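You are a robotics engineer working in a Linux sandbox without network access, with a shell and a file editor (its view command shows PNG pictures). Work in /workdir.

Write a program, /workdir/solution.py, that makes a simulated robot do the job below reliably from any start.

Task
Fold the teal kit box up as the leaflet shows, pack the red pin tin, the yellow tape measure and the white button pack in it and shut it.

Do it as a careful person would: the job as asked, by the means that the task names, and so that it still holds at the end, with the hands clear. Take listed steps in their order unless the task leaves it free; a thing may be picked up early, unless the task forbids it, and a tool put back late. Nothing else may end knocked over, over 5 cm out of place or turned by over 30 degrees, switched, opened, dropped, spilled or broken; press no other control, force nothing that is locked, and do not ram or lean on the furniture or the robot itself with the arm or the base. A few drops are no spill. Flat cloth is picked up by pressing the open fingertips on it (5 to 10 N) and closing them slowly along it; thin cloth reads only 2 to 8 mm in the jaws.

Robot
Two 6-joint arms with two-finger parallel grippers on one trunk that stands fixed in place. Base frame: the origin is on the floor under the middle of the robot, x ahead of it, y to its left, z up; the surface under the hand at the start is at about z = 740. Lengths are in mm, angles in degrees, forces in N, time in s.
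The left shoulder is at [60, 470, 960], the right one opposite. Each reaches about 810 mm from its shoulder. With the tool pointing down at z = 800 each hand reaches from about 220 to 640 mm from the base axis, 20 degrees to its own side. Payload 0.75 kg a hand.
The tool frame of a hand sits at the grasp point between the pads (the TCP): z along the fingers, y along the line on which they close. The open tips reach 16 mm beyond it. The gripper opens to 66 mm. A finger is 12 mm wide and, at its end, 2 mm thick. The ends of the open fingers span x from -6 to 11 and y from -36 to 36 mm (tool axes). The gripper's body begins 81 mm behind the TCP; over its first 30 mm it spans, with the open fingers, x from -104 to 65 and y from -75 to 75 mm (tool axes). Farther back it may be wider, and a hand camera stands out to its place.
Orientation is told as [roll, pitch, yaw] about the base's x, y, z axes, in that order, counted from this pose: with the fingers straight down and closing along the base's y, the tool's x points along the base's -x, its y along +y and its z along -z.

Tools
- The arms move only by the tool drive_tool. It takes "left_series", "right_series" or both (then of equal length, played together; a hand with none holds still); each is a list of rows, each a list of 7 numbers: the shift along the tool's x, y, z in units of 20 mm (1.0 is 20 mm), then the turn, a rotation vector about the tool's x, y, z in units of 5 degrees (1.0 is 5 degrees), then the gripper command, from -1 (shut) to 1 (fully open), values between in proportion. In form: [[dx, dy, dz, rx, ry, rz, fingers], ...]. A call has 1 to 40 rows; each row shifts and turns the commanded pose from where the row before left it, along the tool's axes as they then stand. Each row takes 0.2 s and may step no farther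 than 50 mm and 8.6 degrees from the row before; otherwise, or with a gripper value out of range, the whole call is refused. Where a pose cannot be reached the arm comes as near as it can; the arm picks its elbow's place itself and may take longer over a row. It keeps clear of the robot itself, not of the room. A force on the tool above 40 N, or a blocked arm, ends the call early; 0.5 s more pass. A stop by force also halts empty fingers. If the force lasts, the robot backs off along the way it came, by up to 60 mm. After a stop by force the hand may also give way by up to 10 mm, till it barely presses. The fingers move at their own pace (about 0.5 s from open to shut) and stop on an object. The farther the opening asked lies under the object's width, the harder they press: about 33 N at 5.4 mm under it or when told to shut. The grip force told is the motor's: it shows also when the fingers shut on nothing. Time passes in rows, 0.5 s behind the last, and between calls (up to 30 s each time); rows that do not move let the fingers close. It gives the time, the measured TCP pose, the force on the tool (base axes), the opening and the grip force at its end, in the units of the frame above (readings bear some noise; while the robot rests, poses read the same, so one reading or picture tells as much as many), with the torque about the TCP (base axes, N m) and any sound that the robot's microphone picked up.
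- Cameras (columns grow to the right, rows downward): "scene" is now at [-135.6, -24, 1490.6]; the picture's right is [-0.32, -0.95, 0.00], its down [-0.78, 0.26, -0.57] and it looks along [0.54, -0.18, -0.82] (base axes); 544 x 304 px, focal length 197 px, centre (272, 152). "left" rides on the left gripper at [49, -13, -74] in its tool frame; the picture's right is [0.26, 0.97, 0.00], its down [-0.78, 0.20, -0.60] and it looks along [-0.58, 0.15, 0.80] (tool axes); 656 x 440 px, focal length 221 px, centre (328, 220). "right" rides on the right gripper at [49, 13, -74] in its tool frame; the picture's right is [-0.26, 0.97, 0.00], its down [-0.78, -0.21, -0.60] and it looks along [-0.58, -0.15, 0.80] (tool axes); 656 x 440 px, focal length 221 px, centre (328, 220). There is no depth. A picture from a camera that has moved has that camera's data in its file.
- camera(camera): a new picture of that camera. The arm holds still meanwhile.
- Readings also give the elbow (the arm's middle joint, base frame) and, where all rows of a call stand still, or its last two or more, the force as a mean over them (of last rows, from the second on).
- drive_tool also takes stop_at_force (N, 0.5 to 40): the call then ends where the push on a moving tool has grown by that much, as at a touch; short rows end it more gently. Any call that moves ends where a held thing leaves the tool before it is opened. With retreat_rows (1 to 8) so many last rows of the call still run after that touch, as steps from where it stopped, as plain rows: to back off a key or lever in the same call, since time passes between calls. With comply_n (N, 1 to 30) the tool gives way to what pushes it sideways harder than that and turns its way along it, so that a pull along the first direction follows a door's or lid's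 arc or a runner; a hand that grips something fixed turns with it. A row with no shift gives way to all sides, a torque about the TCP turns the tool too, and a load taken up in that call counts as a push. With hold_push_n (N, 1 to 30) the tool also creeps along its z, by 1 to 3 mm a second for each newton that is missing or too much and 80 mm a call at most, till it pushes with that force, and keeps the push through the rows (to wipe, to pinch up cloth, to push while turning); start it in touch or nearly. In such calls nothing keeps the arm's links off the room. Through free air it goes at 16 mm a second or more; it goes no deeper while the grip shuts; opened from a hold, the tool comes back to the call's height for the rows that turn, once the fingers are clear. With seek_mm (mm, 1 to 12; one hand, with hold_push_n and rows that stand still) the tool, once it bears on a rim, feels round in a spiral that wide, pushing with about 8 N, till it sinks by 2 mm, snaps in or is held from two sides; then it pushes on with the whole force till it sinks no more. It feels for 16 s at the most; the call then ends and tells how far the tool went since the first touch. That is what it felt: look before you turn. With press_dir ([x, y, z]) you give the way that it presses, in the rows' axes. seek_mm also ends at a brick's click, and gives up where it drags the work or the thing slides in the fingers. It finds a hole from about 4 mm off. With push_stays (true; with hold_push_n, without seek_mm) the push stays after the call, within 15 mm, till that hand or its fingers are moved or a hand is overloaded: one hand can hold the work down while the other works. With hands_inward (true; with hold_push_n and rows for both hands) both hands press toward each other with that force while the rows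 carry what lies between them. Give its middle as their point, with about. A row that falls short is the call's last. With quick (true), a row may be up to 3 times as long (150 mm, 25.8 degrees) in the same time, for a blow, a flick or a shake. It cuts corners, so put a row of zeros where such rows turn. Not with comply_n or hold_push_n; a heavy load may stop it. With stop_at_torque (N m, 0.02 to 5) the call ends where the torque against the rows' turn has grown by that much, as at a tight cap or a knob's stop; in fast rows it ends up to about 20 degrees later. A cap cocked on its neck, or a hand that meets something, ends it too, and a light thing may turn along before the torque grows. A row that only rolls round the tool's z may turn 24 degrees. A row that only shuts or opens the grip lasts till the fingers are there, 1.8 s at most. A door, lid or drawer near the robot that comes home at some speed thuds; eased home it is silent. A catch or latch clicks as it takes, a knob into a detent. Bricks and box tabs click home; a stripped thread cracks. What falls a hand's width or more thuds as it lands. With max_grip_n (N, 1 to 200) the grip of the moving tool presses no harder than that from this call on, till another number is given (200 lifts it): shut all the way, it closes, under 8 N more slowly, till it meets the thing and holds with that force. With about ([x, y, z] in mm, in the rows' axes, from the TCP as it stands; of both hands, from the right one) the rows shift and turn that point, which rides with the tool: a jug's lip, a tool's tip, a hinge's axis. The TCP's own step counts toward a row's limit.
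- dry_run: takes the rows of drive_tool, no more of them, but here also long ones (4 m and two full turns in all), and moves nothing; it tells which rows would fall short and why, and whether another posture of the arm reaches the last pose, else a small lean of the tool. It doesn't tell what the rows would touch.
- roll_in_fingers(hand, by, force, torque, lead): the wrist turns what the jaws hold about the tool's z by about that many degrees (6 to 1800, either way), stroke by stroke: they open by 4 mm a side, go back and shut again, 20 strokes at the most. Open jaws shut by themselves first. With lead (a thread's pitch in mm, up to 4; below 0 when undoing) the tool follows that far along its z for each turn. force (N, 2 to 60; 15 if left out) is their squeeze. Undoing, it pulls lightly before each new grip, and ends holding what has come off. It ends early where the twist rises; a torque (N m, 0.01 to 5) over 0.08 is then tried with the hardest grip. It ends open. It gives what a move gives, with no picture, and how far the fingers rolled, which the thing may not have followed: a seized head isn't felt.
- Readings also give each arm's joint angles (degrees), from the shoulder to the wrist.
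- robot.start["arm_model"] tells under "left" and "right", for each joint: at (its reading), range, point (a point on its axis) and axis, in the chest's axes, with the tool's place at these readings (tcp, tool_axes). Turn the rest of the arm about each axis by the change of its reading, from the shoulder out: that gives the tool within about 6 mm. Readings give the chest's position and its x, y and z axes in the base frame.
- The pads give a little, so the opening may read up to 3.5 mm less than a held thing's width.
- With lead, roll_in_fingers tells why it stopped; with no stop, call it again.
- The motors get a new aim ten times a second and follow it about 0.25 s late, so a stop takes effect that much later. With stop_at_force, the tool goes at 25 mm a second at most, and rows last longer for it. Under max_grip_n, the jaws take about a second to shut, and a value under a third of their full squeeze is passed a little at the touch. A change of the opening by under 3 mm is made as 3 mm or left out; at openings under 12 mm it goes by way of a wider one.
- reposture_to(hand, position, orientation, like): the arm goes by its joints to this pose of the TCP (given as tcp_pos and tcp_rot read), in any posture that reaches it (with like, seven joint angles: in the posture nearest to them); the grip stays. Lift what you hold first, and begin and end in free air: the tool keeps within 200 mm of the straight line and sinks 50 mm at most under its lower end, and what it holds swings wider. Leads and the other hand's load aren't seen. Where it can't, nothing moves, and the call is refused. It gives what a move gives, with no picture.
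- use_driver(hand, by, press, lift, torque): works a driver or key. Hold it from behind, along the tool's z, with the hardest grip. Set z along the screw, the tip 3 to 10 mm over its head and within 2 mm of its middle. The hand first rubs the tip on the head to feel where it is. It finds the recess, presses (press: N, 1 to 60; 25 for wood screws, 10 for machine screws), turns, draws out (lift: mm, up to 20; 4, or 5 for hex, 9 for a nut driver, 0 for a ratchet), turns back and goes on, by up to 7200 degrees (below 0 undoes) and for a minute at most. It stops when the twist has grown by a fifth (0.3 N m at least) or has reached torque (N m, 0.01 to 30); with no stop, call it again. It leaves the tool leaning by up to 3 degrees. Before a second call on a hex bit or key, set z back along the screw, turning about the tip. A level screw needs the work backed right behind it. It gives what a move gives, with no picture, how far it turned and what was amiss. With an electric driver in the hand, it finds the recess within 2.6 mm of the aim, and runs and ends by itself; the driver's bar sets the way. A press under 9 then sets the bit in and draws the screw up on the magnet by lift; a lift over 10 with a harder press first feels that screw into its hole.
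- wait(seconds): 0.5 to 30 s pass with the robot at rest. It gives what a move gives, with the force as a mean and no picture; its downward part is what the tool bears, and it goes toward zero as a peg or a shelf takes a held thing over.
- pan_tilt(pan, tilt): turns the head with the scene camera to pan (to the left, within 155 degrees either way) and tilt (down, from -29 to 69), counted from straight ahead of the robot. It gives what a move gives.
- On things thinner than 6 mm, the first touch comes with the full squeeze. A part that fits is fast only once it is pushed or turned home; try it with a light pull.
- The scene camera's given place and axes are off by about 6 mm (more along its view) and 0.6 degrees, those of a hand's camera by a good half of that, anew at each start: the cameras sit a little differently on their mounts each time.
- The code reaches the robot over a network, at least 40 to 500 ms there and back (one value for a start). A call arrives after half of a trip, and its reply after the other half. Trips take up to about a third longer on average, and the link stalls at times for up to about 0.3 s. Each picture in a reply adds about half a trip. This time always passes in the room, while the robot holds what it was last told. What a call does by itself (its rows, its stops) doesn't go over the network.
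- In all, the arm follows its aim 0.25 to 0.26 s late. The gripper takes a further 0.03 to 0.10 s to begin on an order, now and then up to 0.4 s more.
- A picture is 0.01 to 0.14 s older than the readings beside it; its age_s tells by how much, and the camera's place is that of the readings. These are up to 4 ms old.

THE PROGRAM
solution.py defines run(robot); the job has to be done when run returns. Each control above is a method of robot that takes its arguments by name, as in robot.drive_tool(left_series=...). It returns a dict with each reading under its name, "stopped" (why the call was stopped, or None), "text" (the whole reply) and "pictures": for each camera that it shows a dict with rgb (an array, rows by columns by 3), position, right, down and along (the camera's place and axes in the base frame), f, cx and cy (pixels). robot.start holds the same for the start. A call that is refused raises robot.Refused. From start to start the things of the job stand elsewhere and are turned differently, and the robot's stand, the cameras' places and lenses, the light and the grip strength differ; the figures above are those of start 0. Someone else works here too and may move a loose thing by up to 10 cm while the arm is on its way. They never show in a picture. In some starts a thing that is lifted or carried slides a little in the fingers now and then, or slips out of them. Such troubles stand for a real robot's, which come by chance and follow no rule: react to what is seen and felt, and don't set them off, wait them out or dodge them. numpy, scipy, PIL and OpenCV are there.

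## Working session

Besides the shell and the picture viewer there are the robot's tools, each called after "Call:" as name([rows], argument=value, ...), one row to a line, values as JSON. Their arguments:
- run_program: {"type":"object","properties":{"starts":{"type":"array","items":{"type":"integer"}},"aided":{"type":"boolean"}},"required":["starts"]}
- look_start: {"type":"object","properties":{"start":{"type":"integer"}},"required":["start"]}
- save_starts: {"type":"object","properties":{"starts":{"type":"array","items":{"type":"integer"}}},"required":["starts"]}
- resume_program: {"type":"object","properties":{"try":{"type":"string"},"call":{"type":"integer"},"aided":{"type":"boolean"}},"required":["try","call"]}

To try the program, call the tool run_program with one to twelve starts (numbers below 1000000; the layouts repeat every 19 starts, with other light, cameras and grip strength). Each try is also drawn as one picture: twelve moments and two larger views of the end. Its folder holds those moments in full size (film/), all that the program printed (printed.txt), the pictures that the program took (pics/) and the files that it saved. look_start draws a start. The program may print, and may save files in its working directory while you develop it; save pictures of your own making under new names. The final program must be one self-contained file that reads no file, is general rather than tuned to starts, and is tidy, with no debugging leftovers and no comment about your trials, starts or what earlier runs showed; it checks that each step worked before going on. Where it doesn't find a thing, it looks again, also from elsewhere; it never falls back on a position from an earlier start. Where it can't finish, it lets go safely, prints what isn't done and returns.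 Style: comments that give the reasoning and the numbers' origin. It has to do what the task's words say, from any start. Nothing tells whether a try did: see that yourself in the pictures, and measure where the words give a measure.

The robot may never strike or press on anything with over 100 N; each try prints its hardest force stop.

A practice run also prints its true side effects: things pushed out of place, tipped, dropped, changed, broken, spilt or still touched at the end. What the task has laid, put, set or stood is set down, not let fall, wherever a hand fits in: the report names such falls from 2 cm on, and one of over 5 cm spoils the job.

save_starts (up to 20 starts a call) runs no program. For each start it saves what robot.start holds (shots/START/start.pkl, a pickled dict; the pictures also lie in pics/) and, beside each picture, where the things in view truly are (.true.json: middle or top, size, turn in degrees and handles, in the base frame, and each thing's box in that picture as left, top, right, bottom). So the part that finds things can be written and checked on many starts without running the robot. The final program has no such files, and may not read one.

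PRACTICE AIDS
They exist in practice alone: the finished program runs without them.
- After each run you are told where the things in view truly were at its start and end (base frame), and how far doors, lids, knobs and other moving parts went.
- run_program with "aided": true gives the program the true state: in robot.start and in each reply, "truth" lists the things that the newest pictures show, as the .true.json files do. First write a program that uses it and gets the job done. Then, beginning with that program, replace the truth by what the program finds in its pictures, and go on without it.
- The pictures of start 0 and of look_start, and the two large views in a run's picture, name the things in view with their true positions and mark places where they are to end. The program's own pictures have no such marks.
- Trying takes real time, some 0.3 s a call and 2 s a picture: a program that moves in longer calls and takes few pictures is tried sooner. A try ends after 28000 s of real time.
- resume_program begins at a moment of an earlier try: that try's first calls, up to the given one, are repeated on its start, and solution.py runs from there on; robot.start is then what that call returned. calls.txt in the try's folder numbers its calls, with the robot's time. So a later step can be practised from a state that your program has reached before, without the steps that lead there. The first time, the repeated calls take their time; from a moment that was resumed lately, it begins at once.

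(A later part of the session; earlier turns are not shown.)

View /workdir/v/leaf.png

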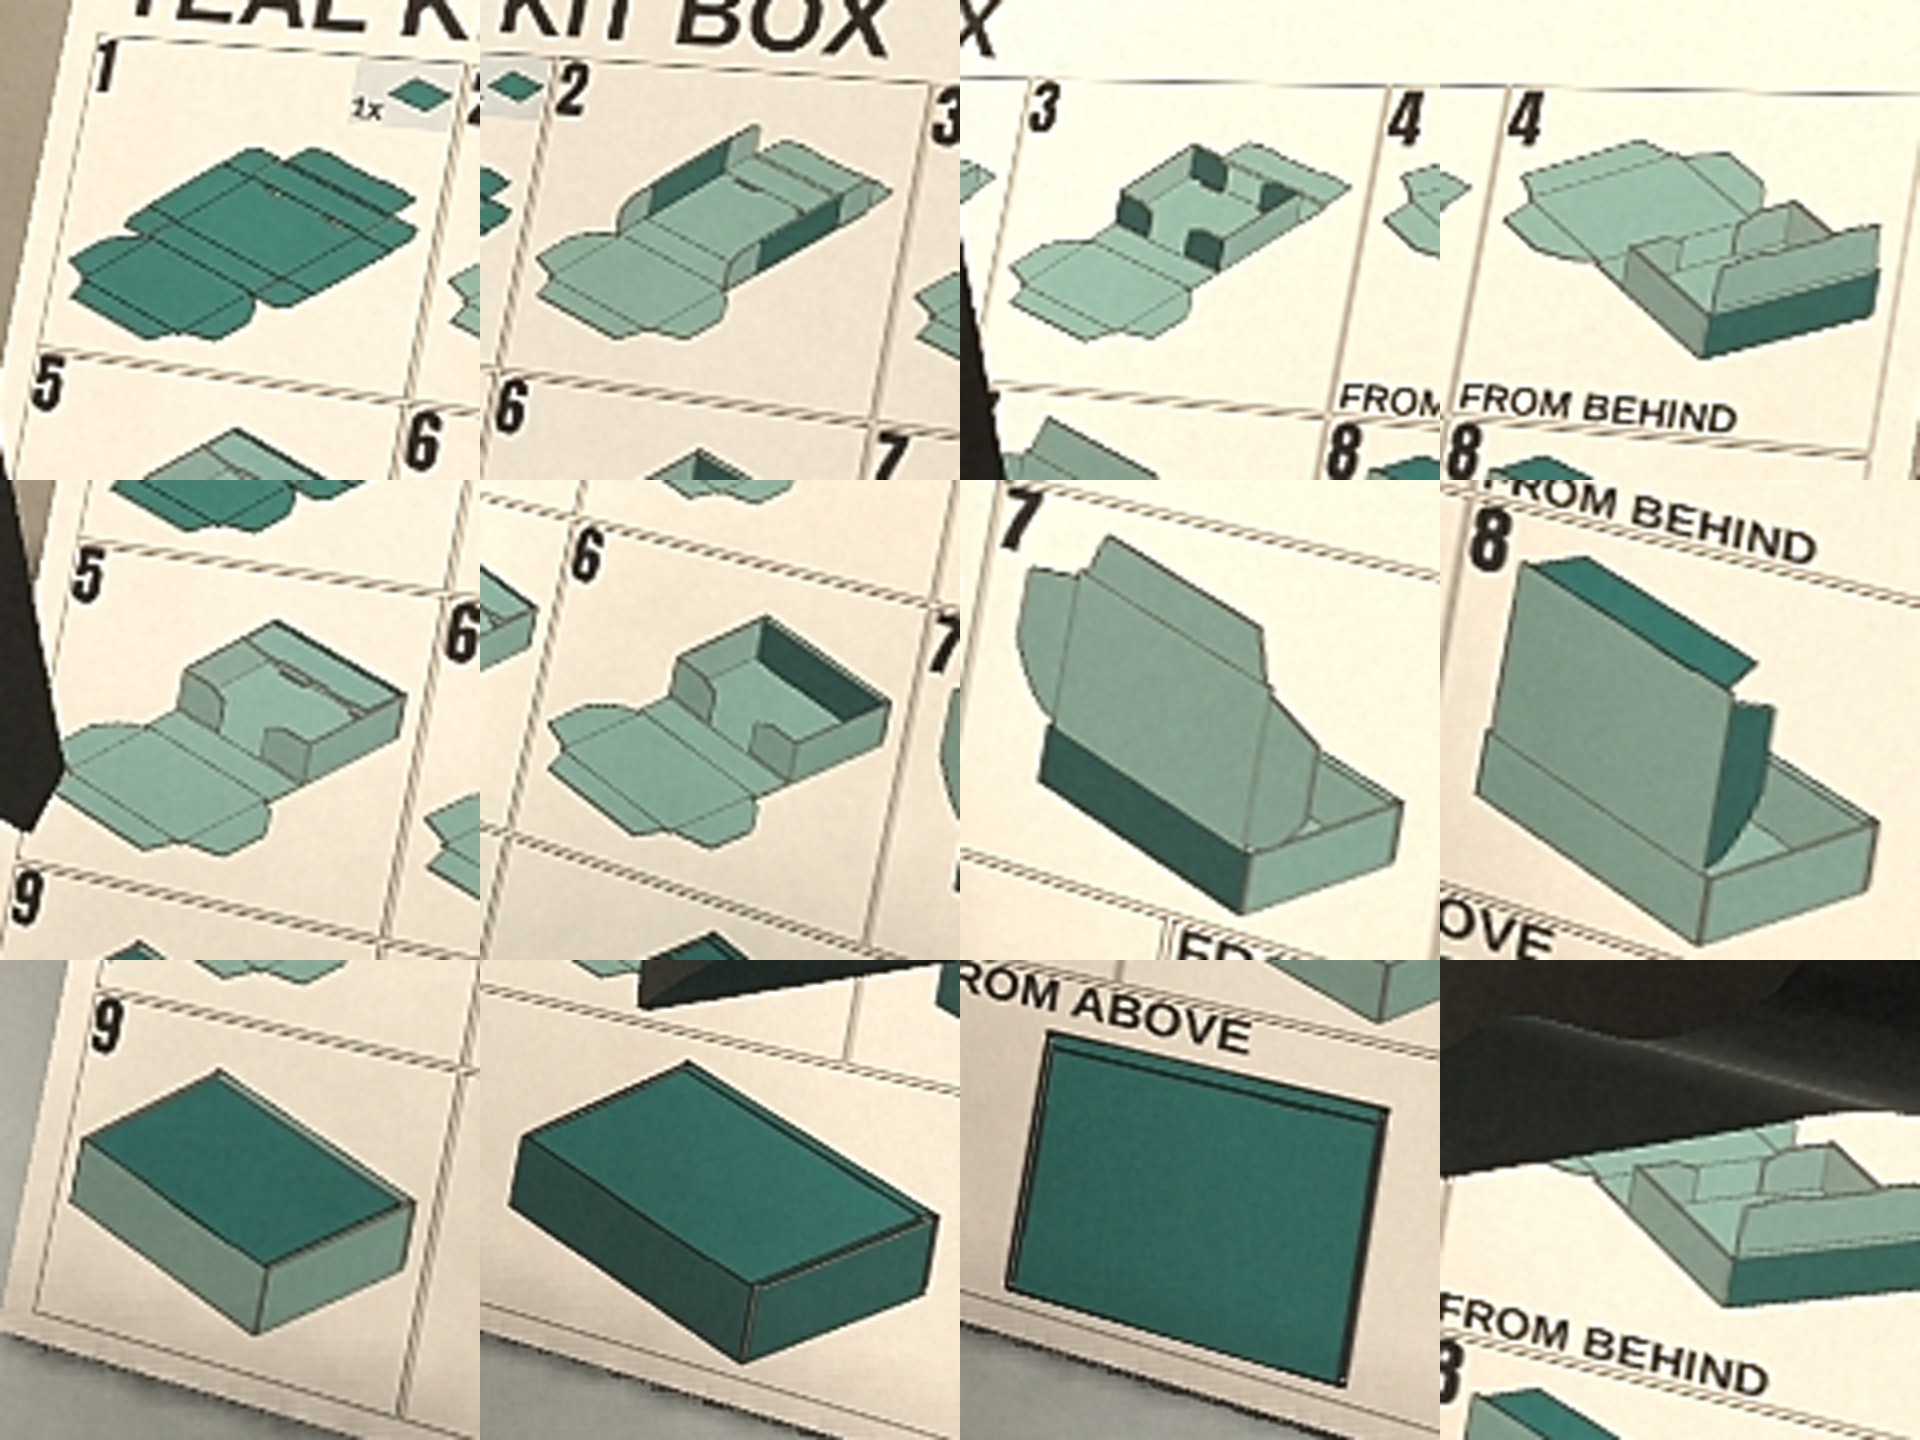

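```bash
cd /workdir/dev; pip list 2>/dev/null | head -40; which gcc g++ cc; cat > kin.py <<'EOF'
import numpy as np
from scipy.spatial.transform import Rotation as Rot
R0 = np.diag([-1.0, 1.0, -1.0])
def rpy(r, p, y):
    return Rot.from_euler('xyz', [r, p, y], degrees=True).as_matrix() @ R0
def to_rpy(R):
    return Rot.from_matrix(R @ R0).as_euler('xyz', degrees=True)
def rot(axis, deg):
    a = np.asarray(axis, float); return Rot.from_rotvec(a / np.linalg.norm(a) * np.radians(deg)).as_matrix()
X, Y, Z = np.eye(3)
def fk(side, q, frames=False):
    """q: 6 angles"""
    s = 1 if side == 'left' else -1
    p = np.array([60., 470. * s, 960.]); out = []
    R = rot(Z, -s * q[0]); out.append((p, -s * Z))
    R = R @ rot(Y, q[1]); out.append((p, R[:, 1]))
    p = p + R @ np.array([59.55, 0, 300.]); R = R @ rot(Y, q[2] - 90); out.append((p, R[:, 1]))
    p = p + R @ np.array([300., 0, 0]); R = R @ rot(X, -s * q[3]); out.append((p, -s * R[:, 0]))
    R = R @ rot(Y, q[4]); out.append((p, R[:, 1]))
    R = R @ rot(X, -s * q[5]); out.append((p, -s * R[:, 0]))
    p = p + R @ np.array([199.8, 0, 0])
    R = R @ np.array([[0, 0, 1.], [0, 1, 0], [-1, 0, 0]])
    return (p, R, out) if frames else (p, R)
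EOF
python3 -c "
from kin import *
import pickle
for i in range(0,19,3):
    d=pickle.load(open(f'../shots/{i}/start.pkl','rb'))
    for s in ('left','right'):
        m=d['arm_model'][s]; q=np.delete(m['at'],2)
        p,R=fk(s,q); print(s,q,(p-d[s+'_tcp_pos']).round(1),(to_rpy(R)-d[s+'_tcp_rot']).round(1), (p-np.array(m['tcp'])-[0,0,960]).round(1))
print(fk('left',[44.5,7.3,96.5,-19.3,60,51.6])[0], to_rpy(fk('left',[44.5,7.3,96.5,-19.3,60,51.6])[1]))
"

```

```text
left [53.45 24.23 66.65  0.11 90.46 53.16] [-0.2  0.  -0.2] [ 0.   0.1 -0.1] [-0.1  0.  -0.1]
right [ 3.959e+01  3.270e+00  9.255e+01 -3.000e-02  8.514e+01  3.936e+01] [-0.1  0.4  0. ] [-0.  0.  0.] [-0.1  0.1 -0.1]
left [5.280e+01 2.128e+01 6.781e+01 6.000e-02 9.214e+01 5.255e+01] [-0.2  0.3 -0.2] [ 0.   0.1 -0. ] [-0.1  0.   0. ]
right [1.777e+01 8.050e+00 8.668e+01 3.000e-02 8.649e+01 1.768e+01] [0.1 0.3 0. ] [-0.   0.1  0.1] [-0.1 -0.   0. ]
left [5.7620e+01 5.2850e+01 1.4580e+01 1.0000e-02 1.1401e+02 5.7230e+01] [-0.2 -0.1 -0.3] [ 0.   0.1 -0.1] [-0.1 -0.  -0.1]
right [2.185e+01 3.420e+00 9.595e+01 6.000e-02 8.177e+01 2.162e+01] [-0.1  0.1  0.1] [0.  0.1 0. ] [-0. -0.  0.]
left [6.675e+01 5.213e+01 2.942e+01 3.000e-02 9.990e+01 6.634e+01] [-0.1 -0.  -0.1] [ 0.  0. -0.] [-0.  -0.  -0.1]
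right [ 1.4060e+01 -2.1590e+01  1.2452e+02 -1.2000e-01  7.7990e+01  1.4450e+01] [-0.   0.1 -0. ] [-0.   0.1  0. ] [-0. -0. -0.]
left [6.2330e+01 3.0350e+01 4.5740e+01 8.0000e-02 1.0527e+02 6.2070e+01] [-0.2  0.2  0.1] [-0.   0.  -0.1] [-0.2 -0.1 -0. ]
right [ 2.9330e+01 -4.9000e-01  1.0179e+02  3.0000e-02  7.9820e+01  2.9050e+01] [-0.  -0.  -0.1] [-0.   0.1  0.1] [-0.1 -0.  -0. ]
left [ 61.87  26.75  50.63   0.   104.01  61.49] [-0.   0.1  0.2] [0.  0.1 0. ] [-0.1  0.  -0. ]
right [3.163e+01 1.640e+00 9.747e+01 1.000e-02 8.206e+01 3.133e+01] [-0.1  0.3  0. ] [0.  0.  0.1] [-0.1 -0.  -0.1]
left [53.32 23.9  72.25  0.09 85.22 52.99] [-0.1  0.2  0.2] [ 0. -0. -0.] [-0.1 -0.  -0. ]
right [ 3.900e+01  8.600e-01  9.059e+01 -1.000e-02  8.967e+01  3.882e+01] [ 0.   0.2 -0.2] [-0.   0.1  0.1] [-0.1 -0.  -0.1]
[418.6144423  197.7721173  996.01844961] [  0.13268856 -24.07233667  -0.2590215 ]which: no gcc in (/usr/local/sbin:/usr/local/bin:/usr/sbin:/usr/bin:/sbin:/bin)
which: no g++ in (/usr/local/sbin:/usr/local/bin:/usr/sbin:/usr/bin:/sbin:/bin)
which: no cc in (/usr/local/sbin:/usr/local/bin:/usr/sbin:/usr/bin:/sbin:/bin)
```

```bash
cd /workdir/dev; cat >> kin.py <<'EOF'
LIM = np.array([[-175, 175], [-104, 70], [2, 178], [-175, 175], [-105, 126], [-175, 175]], float)
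def ik(side, p, R, like=None):
    s = 1 if side == 'left' else -1
    w = np.asarray(p, float) - 199.8 * R[:, 2] - np.array([60., 470. * s, 960.])
    q1 = -s * np.degrees(np.arctan2(w[1], w[0]))
    r = np.hypot(w[0], w[1]); d = np.hypot(r, w[2]); a, b = np.hypot(59.55, 300.), 300.
    if d > a + b - 1e-6: return None
    up = np.degrees(np.arctan2(w[2], r) + np.arccos((a * a + d * d - b * b) / (2 * a * d)))
    fore = np.degrees(np.arctan2(w[2], r) - np.arccos((b * b + d * d - a * a) / (2 * b * d)))
    q2 = 90 - up - np.degrees(np.arctan2(59.55, 300.)); q3 = -fore + 90 - q2
    M = (rot(Z, -s * q1) @ rot(Y, -fore)).T @ R @ np.array([[0, 0, 1.], [0, 1, 0], [-1, 0, 0]]).T
    e = Rot.from_matrix(M).as_euler('XYX', degrees=True)
    wrap = lambda v: (v + 180) % 360 - 180
    c = [np.array([q1, q2, q3, -s * e[0], e[1], -s * e[2]]), np.array([q1, q2, q3, wrap(-s * e[0] + 180), -e[1], wrap(-s * e[2] + 180)])]
    if like is None: return c[0]
    return min(c, key=lambda q: np.abs(q - like).sum())
def ok(q, m=0):
    return q is not None and bool(np.all(q >= LIM[:, 0] + m) and np.all(q <= LIM[:, 1] - m))
EOF
cat > rob0.py <<'EOF'
import pickle
def rows_to(p0, Ra, p1, R1, g, step=30.0, turn=6.0, n=None):
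    rv = Rot.from_matrix(Ra.T @ R1).as_rotvec()
    if n is None:
        n = int(max(1, np.ceil(np.linalg.norm(p1 - p0) / step), np.ceil(np.degrees(np.linalg.norm(rv)) / turn)))
    rows = []; R = Ra.copy(); dR = Rot.from_rotvec(rv / n).as_matrix()
    for i in range(n):
        d = R.T @ (p1 - p0) / n
        rows.append([*(d / 20.0), *(np.degrees(rv / n) / 5.0), g])
        R = R @ dR
    return [[float(v) for v in r] for r in rows]
class Bot:
    def __init__(s, robot):
        s.robot = robot; s.r = robot.start; s.log = []
        s.cmd = {h: s.read(h) for h in ('left', 'right')}; s.g = {'left': 1., 'right': 1.}
    def read(s, h):
        return np.array(s.r[h + '_tcp_pos']), rpy(*s.r[h + '_tcp_rot'])
    def go(s, h, p, R=None, g=None, step=30., turn=6., **kw):
        p = np.array(p, float); R = s.cmd[h][1] if R is None else R
        if g is not None: s.g[h] = g
        rows = rows_to(*s.cmd[h], p, R, s.g[h], step, turn)
        for i in range(0, len(rows), 40):
            s.r = s.robot.drive_tool(**{h + '_series': rows[i:i + 40]}, **kw)
            if s.r['stopped']: break
        s.cmd[h] = (p, R); r = s.r
        s.log.append(('go', h, p, R, {k: v for k, v in r.items() if k != 'pictures'}))
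        extra = [l for l in r['text'].split('\n') if not l.startswith(('t:', 'left_', 'right_', 'chest', 'left joints', 'right joints', 'head'))]
        print(len(s.log), h, 'cmd', p.round(1), to_rpy(R).round(1), 'err', (s.read(h)[0] - p).round(1), 'F', r[h + '_contact_force'], r['stopped'], extra)
        return r
    def pic(s, cam):
        r = s.robot.camera(camera=cam); p = r['pictures'][cam]
        s.log.append(('pic', cam, p, {k: v for k, v in s.r.items() if k != 'pictures'}, r.get('truth')))
        return p
    def save(s):
        pickle.dump(s.log, open('log.pkl', 'wb'))
EOF
cat > t2.py <<'EOF'
def run(robot):
    b = Bot(robot)
    try:
        b.go('right', [300, -330, 1000], rpy(0, 0, 0))
        for p, e in [([330, 250, 900], (0, 10, 0)), ([330, 120, 900], (0, 10, 0)), ([330, 0, 900], (0, 5, 0)), ([260, 230, 850], (0, 20, 0)), ([260, 100, 850], (0, 20, 0)), ([370, 300, 840], (0, 20, 0)), ([390, 170, 840], (0, 10, 0)),
                     ([300, 200, 850], (0, 20, -72)), ([330, 60, 850], (0, 10, -72)), ([300, 330, 930], (0, 0, -72))]:
            R = rpy(*e); print(ik('left', p, R))
            if ok(ik('left', p, R)): b.go('left', p, R); b.pic('left')
        b.go('left', [300, 330, 1000], rpy(0, 0, 0))
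        for p, e in [([330, -150, 900], (0, 10, 0)), ([330, -50, 900], (0, 10, 0)), ([290, -80, 840], (0, 20, 0)), ([430, -60, 840], (0, 10, 0)), ([360, -50, 850], (0, 10, 72)), ([330, 20, 850], (0, 0, 72))]:
            R = rpy(*e); print(ik('right', p, R))
            if ok(ik('right', p, R)): b.go('right', p, R); b.pic('right')
        b.pic('scene')
        # look at the other hand
        b.go('right', [340, -150, 1000], rpy(0, -50, 90))
        b.go('left', [340, 50, 930], rpy(0, 0, 0)); b.pic('right')
        b.go('left', [340, 50, 930], rpy(0, 0, 0), g=-1); b.pic('right')
        b.go('left', [340, 50, 930], rpy(0, 0, -90), g=-1); b.pic('right'); b.pic('left')
        b.go('left', [340, 50, 930], rpy(0, 0, -90), g=1); b.pic('right')
        b.go('left', [340, 50, 930], rpy(0, 0, -45), g=1); b.pic('right')
    finally:
        b.save()
EOF
cat kin.py rob0.py t2.py > ../solution.py; python3 -c "
from kin import *
for s in ('left','right'):
  q=np.array([44.5,7.3,96.5,-19.3,60,51.6]); print(ik(s,*fk(s,q)))"
```

```text
[ 44.5   7.3  96.5 -19.3  60.   51.6]
[ 44.5   7.3  96.5 -19.3  60.   51.6]
```

Call:
run_program(starts=[3])

```text
start 3: the program ran to its end; ended at 55 s after 47 calls; force stops 0; side effects: none; picture: runs/004_start3/film.png
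truly, at the start (base frame, mm): teal kit box middle [343.0, 57.0, 741.0], turned 18.0 degrees; red pin tin middle [393.0, -222.0, 759.0], turned -77.0 degrees; teal kit box inside top [342.0, 59.0, 743.0], turned 18.0 degrees; yellow tape measure middle [481.0, -206.0, 758.0], turned -100.0 degrees; white button pack middle [570.0, -191.0, 759.0], turned -84.0 degrees; teal kit box back wall middle [311.0, 154.0, 741.0], turned to -0.0 degrees (shut 90.0, open 0.0); teal kit box right side middle [452.0, 92.0, 741.0], turned to 0.0 degrees (shut 90.0, open 0.0); teal kit box right back ear middle [421.0, 189.0, 741.0], turned to 0.0 degrees (shut 90.0, open 0.0); teal kit box left side middle [233.0, 22.0, 741.0], turned to 0.0 degrees (shut 90.0, open 0.0); teal kit box left back ear middle [203.0, 119.0, 741.0], turned to 0.0 degrees (shut 90.0, open 0.0); notions board middle [481.0, -206.0, 744.0], turned -80.0 degrees; teal kit box front wall middle [374.0, -40.0, 741.0], turned to -0.0 degrees (shut 90.0, open 0.0); teal kit box lid middle [282.0, 247.0, 741.0], turned to 0.0 degrees (shut 90.0, open 0.0); teal kit box wall top middle [382.0, -68.0, 741.0], turned to -0.0 degrees (shut 90.0, open 0.0); teal kit box right lid wing middle [380.0, 281.0, 741.0], turned to 0.0 degrees (shut 90.0, open 0.0); teal kit box right front ear middle [483.0, -6.0, 741.0], turned to -0.0 degrees (shut 90.0, open 0.0)
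truly, at the end (base frame, mm): teal kit box middle [343.0, 57.0, 741.0], turned 18.0 degrees; red pin tin middle [393.0, -222.0, 759.0], turned -77.0 degrees; teal kit box inside top [342.0, 59.0, 743.0], turned 18.0 degrees; yellow tape measure middle [481.0, -206.0, 758.0], turned -100.0 degrees; white button pack middle [570.0, -191.0, 759.0], turned -84.0 degrees; teal kit box front wall middle [374.0, -40.0, 741.0], turned to -0.0 degrees (shut 90.0, open 0.0); teal kit box back wall middle [311.0, 154.0, 741.0], turned to -0.0 degrees (shut 90.0, open 0.0); teal kit box left side middle [233.0, 22.0, 741.0], turned to 0.0 degrees (shut 90.0, open 0.0); teal kit box right side middle [452.0, 92.0, 741.0], turned to 0.0 degrees (shut 90.0, open 0.0); teal kit box wall top middle [382.0, -68.0, 741.0], turned to -0.0 degrees (shut 90.0, open 0.0); teal kit box left front ear middle [264.0, -75.0, 741.0], turned to -0.0 degrees (shut 90.0, open 0.0); teal kit box left back ear middle [203.0, 119.0, 741.0], turned to 0.0 degrees (shut 90.0, open 0.0); teal kit box right front ear middle [483.0, -6.0, 741.0], turned to -0.0 degrees (shut 90.0, open 0.0); teal kit box inner wall middle [391.0, -95.0, 741.0], turned to -0.0 degrees (shut 90.0, open 0.0); teal kit box right back ear middle [421.0, 189.0, 741.0], turned to 0.0 degrees (shut 90.0, open 0.0); teal kit box lid middle [282.0, 247.0, 741.0], turned to 0.0 degrees (shut 90.0, open 0.0)
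truly, parts that move: teal kit box back wall turns from 90 (shut) to 0 (open) degrees: -0 at the start, -0 to -0 on the way, -0 at the end; teal kit box right side turns from 90 (shut) to 0 (open) degrees: 0 at the start, 0 to 0 on the way, 0 at the end; teal kit box right back ear turns from 90 (shut) to 0 (open) degrees: 0 at the start, 0 to 0 on the way, 0 at the end; teal kit box left side turns from 90 (shut) to 0 (open) degrees: 0 at the start, 0 to 0 on the way, 0 at the end; teal kit box left back ear turns from 90 (shut) to 0 (open) degrees: 0 at the start, 0 to 0 on the way, 0 at the end; teal kit box front wall turns from 90 (shut) to 0 (open) degrees: -0 at the start, -0 to -0 on the way, -0 at the end; teal kit box lid turns from 90 (shut) to 0 (open) degrees: 0 at the start, 0 to 0 on the way, 0 at the end; teal kit box wall top turns from 90 (shut) to 0 (open) degrees: -0 at the start, -0 to -0 on the way, -0 at the end
1   8.51662436  71.18260924
  20.12600164]
12 left cmd [370. 300. 840.] [ 0. 20.  0.] err [-0.6 -3.  -3.1] F [1.8, -2.5, -1.3] None []
[39.44089877 32.12323144 86.92027689  6.79316278 68.8471836  36.54982081]
14 left cmd [390. 170. 840.] [ 0. 10.  0.] err [-2.1  4.1  1.9] F [-4.9, 4.7, 1.7] None []
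[ 52.06450486  24.39681827 100.32180984  -6.95827305  74.28107972
 -16.92651156]
16 left cmd [300. 200. 850.] [  0.  20. -72.] err [ 2.4  1.6 -2.7] F [3.9, -4.8, -2.4] None []
[ 57.63809702  41.01153825  68.56734026  -2.5058046   80.12389284
 -13.72248648]
18 left cmd [330.  60. 850.] [ -0.  10. -72.] err [0.6 3.7 0.4] F [-4.1, 6.7, 0.2] None []
[ 3.02564372e+01 -9.28165290e+00  1.26213032e+02  3.18055468e-15
  6.30686214e+01 -4.17435628e+01]
20 left cmd [300. 330. 930.] [  0.   0. -72.] err [-1.8 -3.  -0.8] F [4.1, -3.5, -1.1] None []
22 left cmd [ 300.  330. 1000.] [0. 0. 0.] err [-3.4  0.9 -4.4] F [0.6, -1.2, -2.5] None []
[46.40347215 21.80991061 91.69272286  7.53405211 73.56527307 43.82235887]
23 right cmd [ 330. -150.  900.] [ 0. 10.  0.] err [-0.2 -9.   1.3] F [-4.8, -6.3, -0.7] None []
[54.04046385 36.63325238 66.55470561  8.1447674  82.7960966  52.59439179]
25 right cmd [330. -50. 900.] [ 0. 10.  0.] err [ 1.1 -6.2 -3.7] F [-5.4, -8.0, -0.8] None []
[52.58534366 36.20344076 81.43203874 16.30168659 75.4174737  46.64125227]
27 right cmd [290. -80. 840.] [ 0. 20.  0.] err [3.7 1.2 0.5] F [0.4, 1.0, 2.9] None []
[45.37309084 54.93722177 44.0442366   7.10298256 88.09438545 44.69712328]
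29 right cmd [430. -60. 840.] [ 0. 10.  0.] err [-1.4 -2.2 -4.4] F [-9.3, -9.0, -0.3] None []
[ 55.5528449   46.66059116  57.97877866  -2.82901624  84.96532524
 -15.96203004]
31 right cmd [360. -50. 850.] [ 0. 10. 72.] err [  2.8  -4.6 -11.4] F [7.1, 10.1, -1.2] None []
[ 61.14433878  49.13123961  52.69167462   0.          78.17708577
 -10.85566122]
33 right cmd [330.  20. 850.] [ 0.  0. 72.] err [ 2.8 -7.5 -3.7] F [-5.9, -10.9, -0.4] None []
36 right cmd [ 340. -150. 1000.] [  0. -50.  90.] err [-1.1  0.1 -3.2] F [5.3, 3.4, -0.2] None []
37 left cmd [340.  50. 930.] [0. 0. 0.] err [0.3 2.9 2.4] F [-4.4, 7.5, -1.5] None []
39 left cmd [340.  50. 930.] [0. 0. 0.] err [0.8 1.3 2. ] F [-2.6, 2.8, 0.7] None []
41 left cmd [340.  50. 930.] [  0.   0. -90.] err [1.3 1.8 0.8] F [-2.5, 3.9, 0.2] None []
44 left cmd [340.  50. 930.] [  0.   0. -90.] err [0.9 1.3 0.7] F [-2.8, 2.7, -0.4] None []
46 left cmd [340.  50. 930.] [  0.   0. -45.] err [0.3 1.4 0.8] F [-2.9, 5.4, -0.8] None []
```

```bash
cd /workdir/dev; cat > mont.py <<'EOF'
import cv2, numpy as np, sys, glob
def mont(ims, out, cols=3, w=656, labels=None):
    L=[]
    for i,im in enumerate(ims):
        h=int(round(w*440/656)); c=np.zeros((h,w,3),np.uint8); s=min(w/im.shape[1],h/im.shape[0])
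        r=cv2.resize(im,None,fx=s,fy=s,interpolation=cv2.INTER_AREA if s<1 else cv2.INTER_CUBIC)[:h,:w]; c[:r.shape[0],:r.shape[1]]=r
        if labels: cv2.putText(c,str(labels[i]),(4,16),0,0.55,(0,0,0),3); cv2.putText(c,str(labels[i]),(4,16),0,0.55,(0,255,255),1)
        L.append(c)
    while len(L)%cols: L.append(np.zeros_like(L[0]))
    cv2.imwrite(out,np.vstack([np.hstack(L[i:i+cols]) for i in range(0,len(L),cols)]))
def bright(im,g=0.6): return (255*(im/255.)**g).astype(np.uint8)
if __name__=='__main__':
    run=sorted(glob.glob(f'/workdir/runs/{sys.argv[1]}*'))[0]
    fs=sorted(glob.glob(run+'/pics/*.png'))[3:]
    sl=eval('np.s_['+sys.argv[2]+']') if len(sys.argv)>2 else np.s_[:]
    fs=fs[sl] if isinstance(sl,slice) else [fs[i] for i in np.atleast_1d(sl)]
    cols=int(sys.argv[3]) if len(sys.argv)>3 else 3; w=int(sys.argv[4]) if len(sys.argv)>4 else 544
    ims=[cv2.imread(f) for f in fs]
    ims=[bright(im if 'scene' in f else cv2.rotate(im,cv2.ROTATE_180),0.75) for im,f in zip(ims,fs)]
    mont(ims,'/workdir/v/m.png',cols,w,[f.split('/')[-1][:-4] for f in fs]); print(len(fs))
EOF
python3 mont.py 004 0:16 4 480; cp ../v/m.png ../v/m1.png; python3 mont.py 004 17: 3 656
```

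```text
16
6
```

View /workdir/v/m1.png

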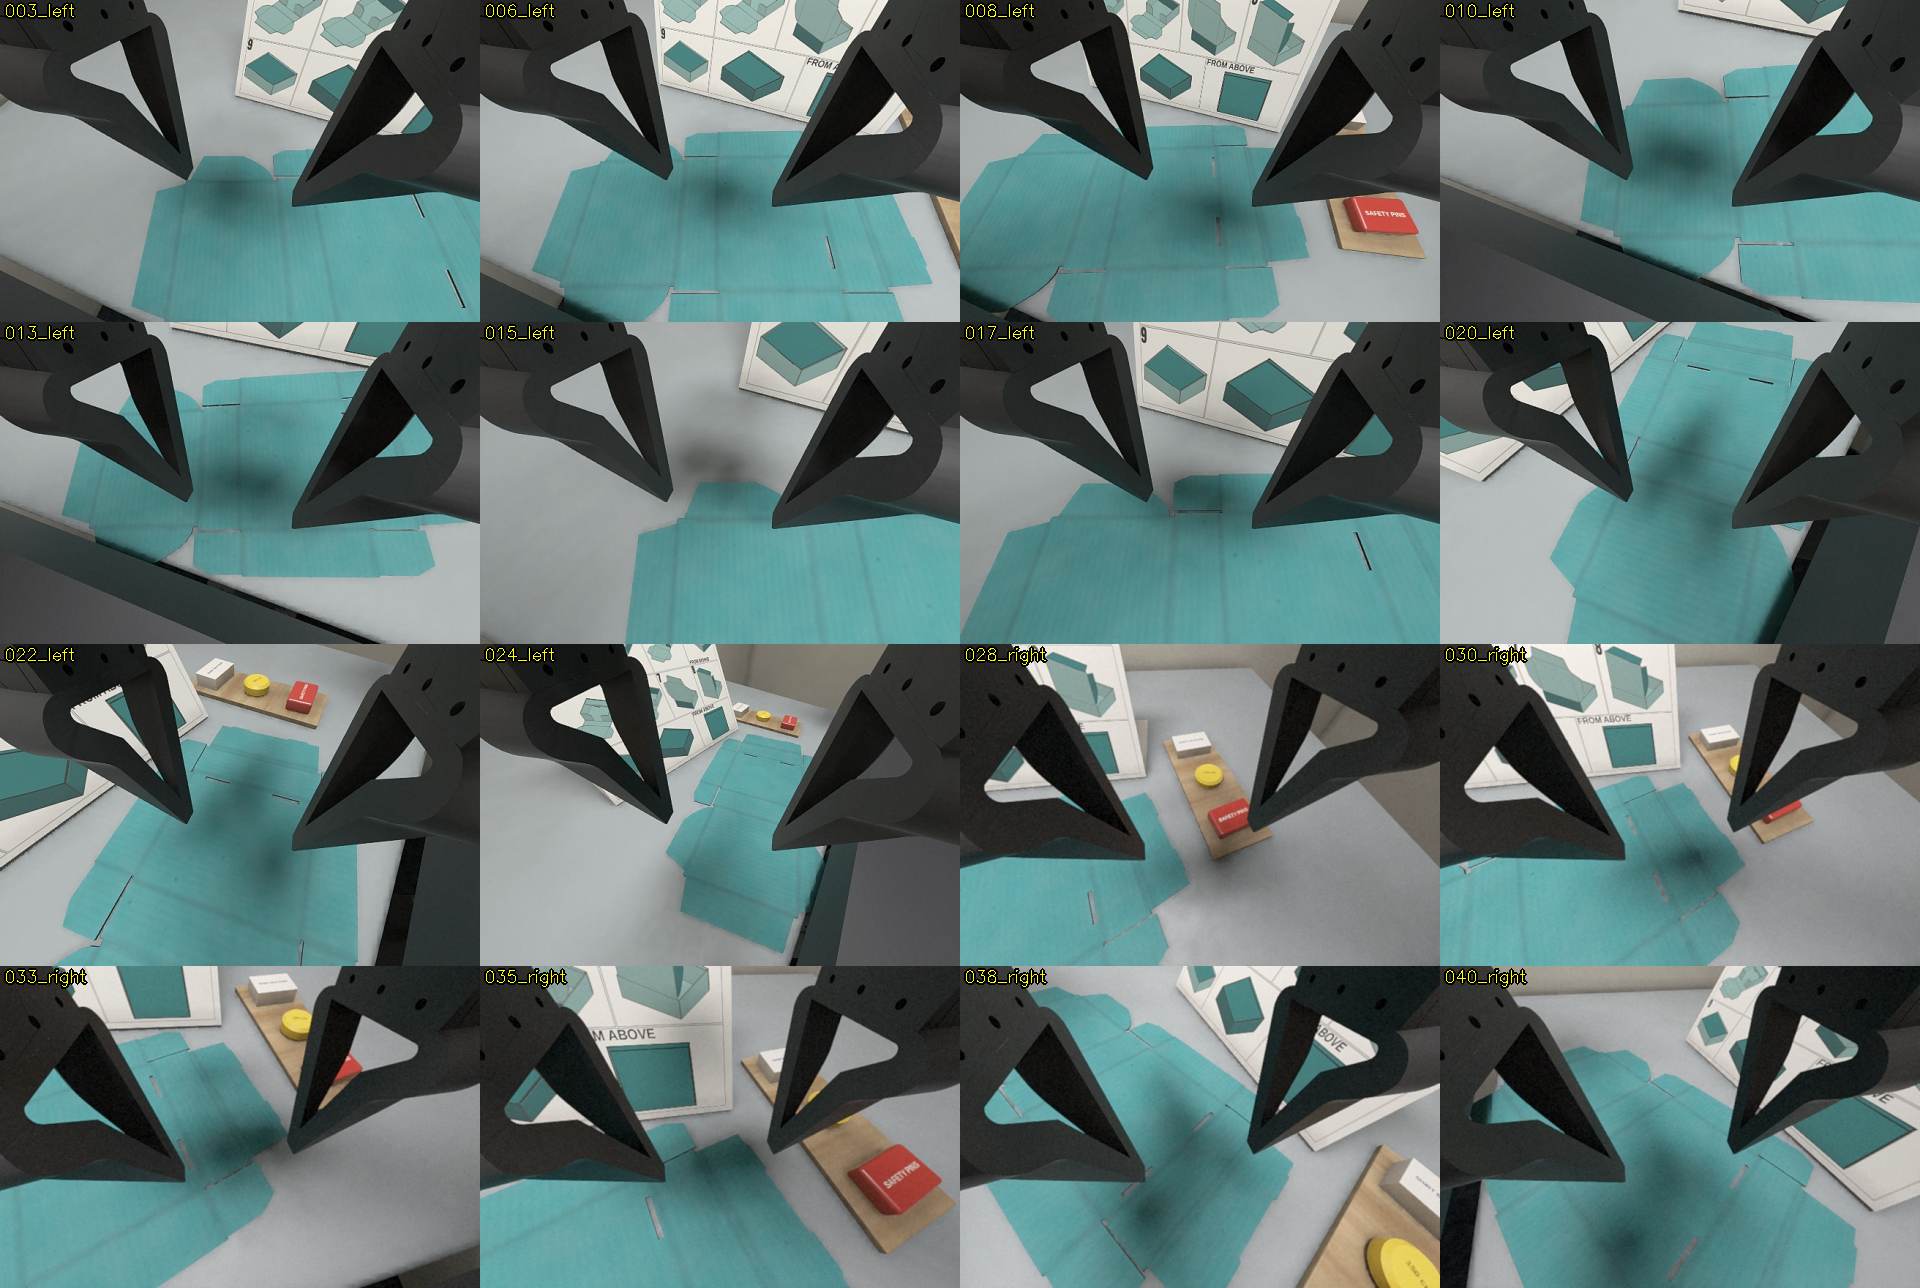

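View /workdir/v/m.png

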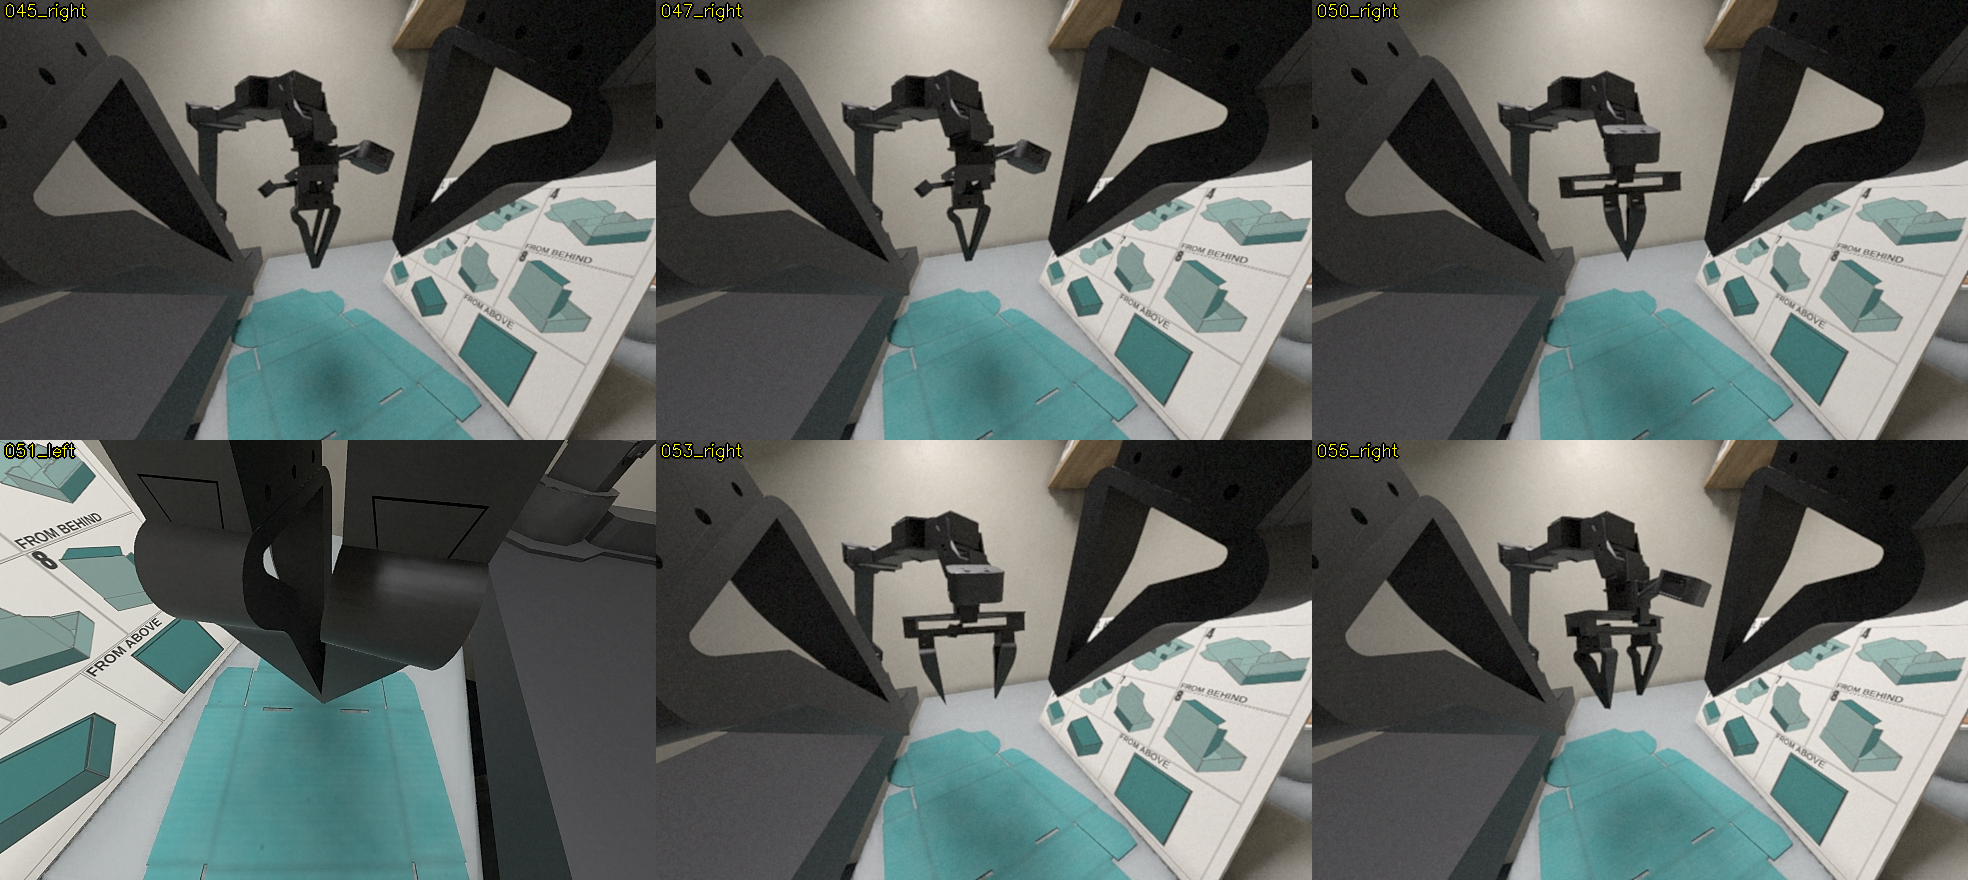

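```bash
cd /workdir/dev; ls ../runs/004_start3; cat > rect.py <<'EOF'
import cv2, numpy as np, pickle, glob
from kin import *
def cam(p): return np.array(p['position'],float), np.array([p['right'],p['down'],p['along']],float).T
def rectify(p, box, C=None, s=2.0, z=743, ur=(-160,160), vr=(-210,340)):
    c,R=C if C else cam(p)
    U,V=np.meshgrid(np.arange(ur[0],ur[1],1/s),np.arange(vr[0],vr[1],1/s),indexing='ij')
    P=np.stack([U,V,0*U],-1)@rot(Z,box[2]).T+[box[0],box[1],z]
    Q=(P-c)@R; zz=np.maximum(Q[...,2],1)
    return cv2.remap(p['rgb'],(p['f']*Q[...,0]/zz+p['cx']-0.5).astype('f4'),(p['f']*Q[...,1]/zz+p['cy']-0.5).astype('f4'),cv2.INTER_CUBIC)[::-1,::-1,::-1]
def load(run): return pickle.load(open(glob.glob(f'/workdir/runs/{run}*/log.pkl')[0],'rb'))
if __name__=='__main__':
    L=[l for l in load('004') if l[0]=='pic']
    ims=[np.ascontiguousarray(rectify(L[i][2],(343,57,18),s=1.2)) for i in (1,2,3,4,11,16)]
    for im in ims:
        for u in (-140,-89,89,140): y=int((160-u)*1.2); cv2.line(im,(0,y),(2000,y),(0,0,255),1)
        for v in (-183,-134,-77,77,128,272): x=int((340-v)*1.2); cv2.line(im,(x,0),(x,2000),(0,0,255),1)
    cv2.imwrite('../v/m.png',np.vstack([np.hstack(ims[:3]),np.hstack(ims[3:])]))
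EOF
python3 rect.py
```

```text
calls.txt
film
film.png
log.pkl
pics
printed.txt
solution.py
```

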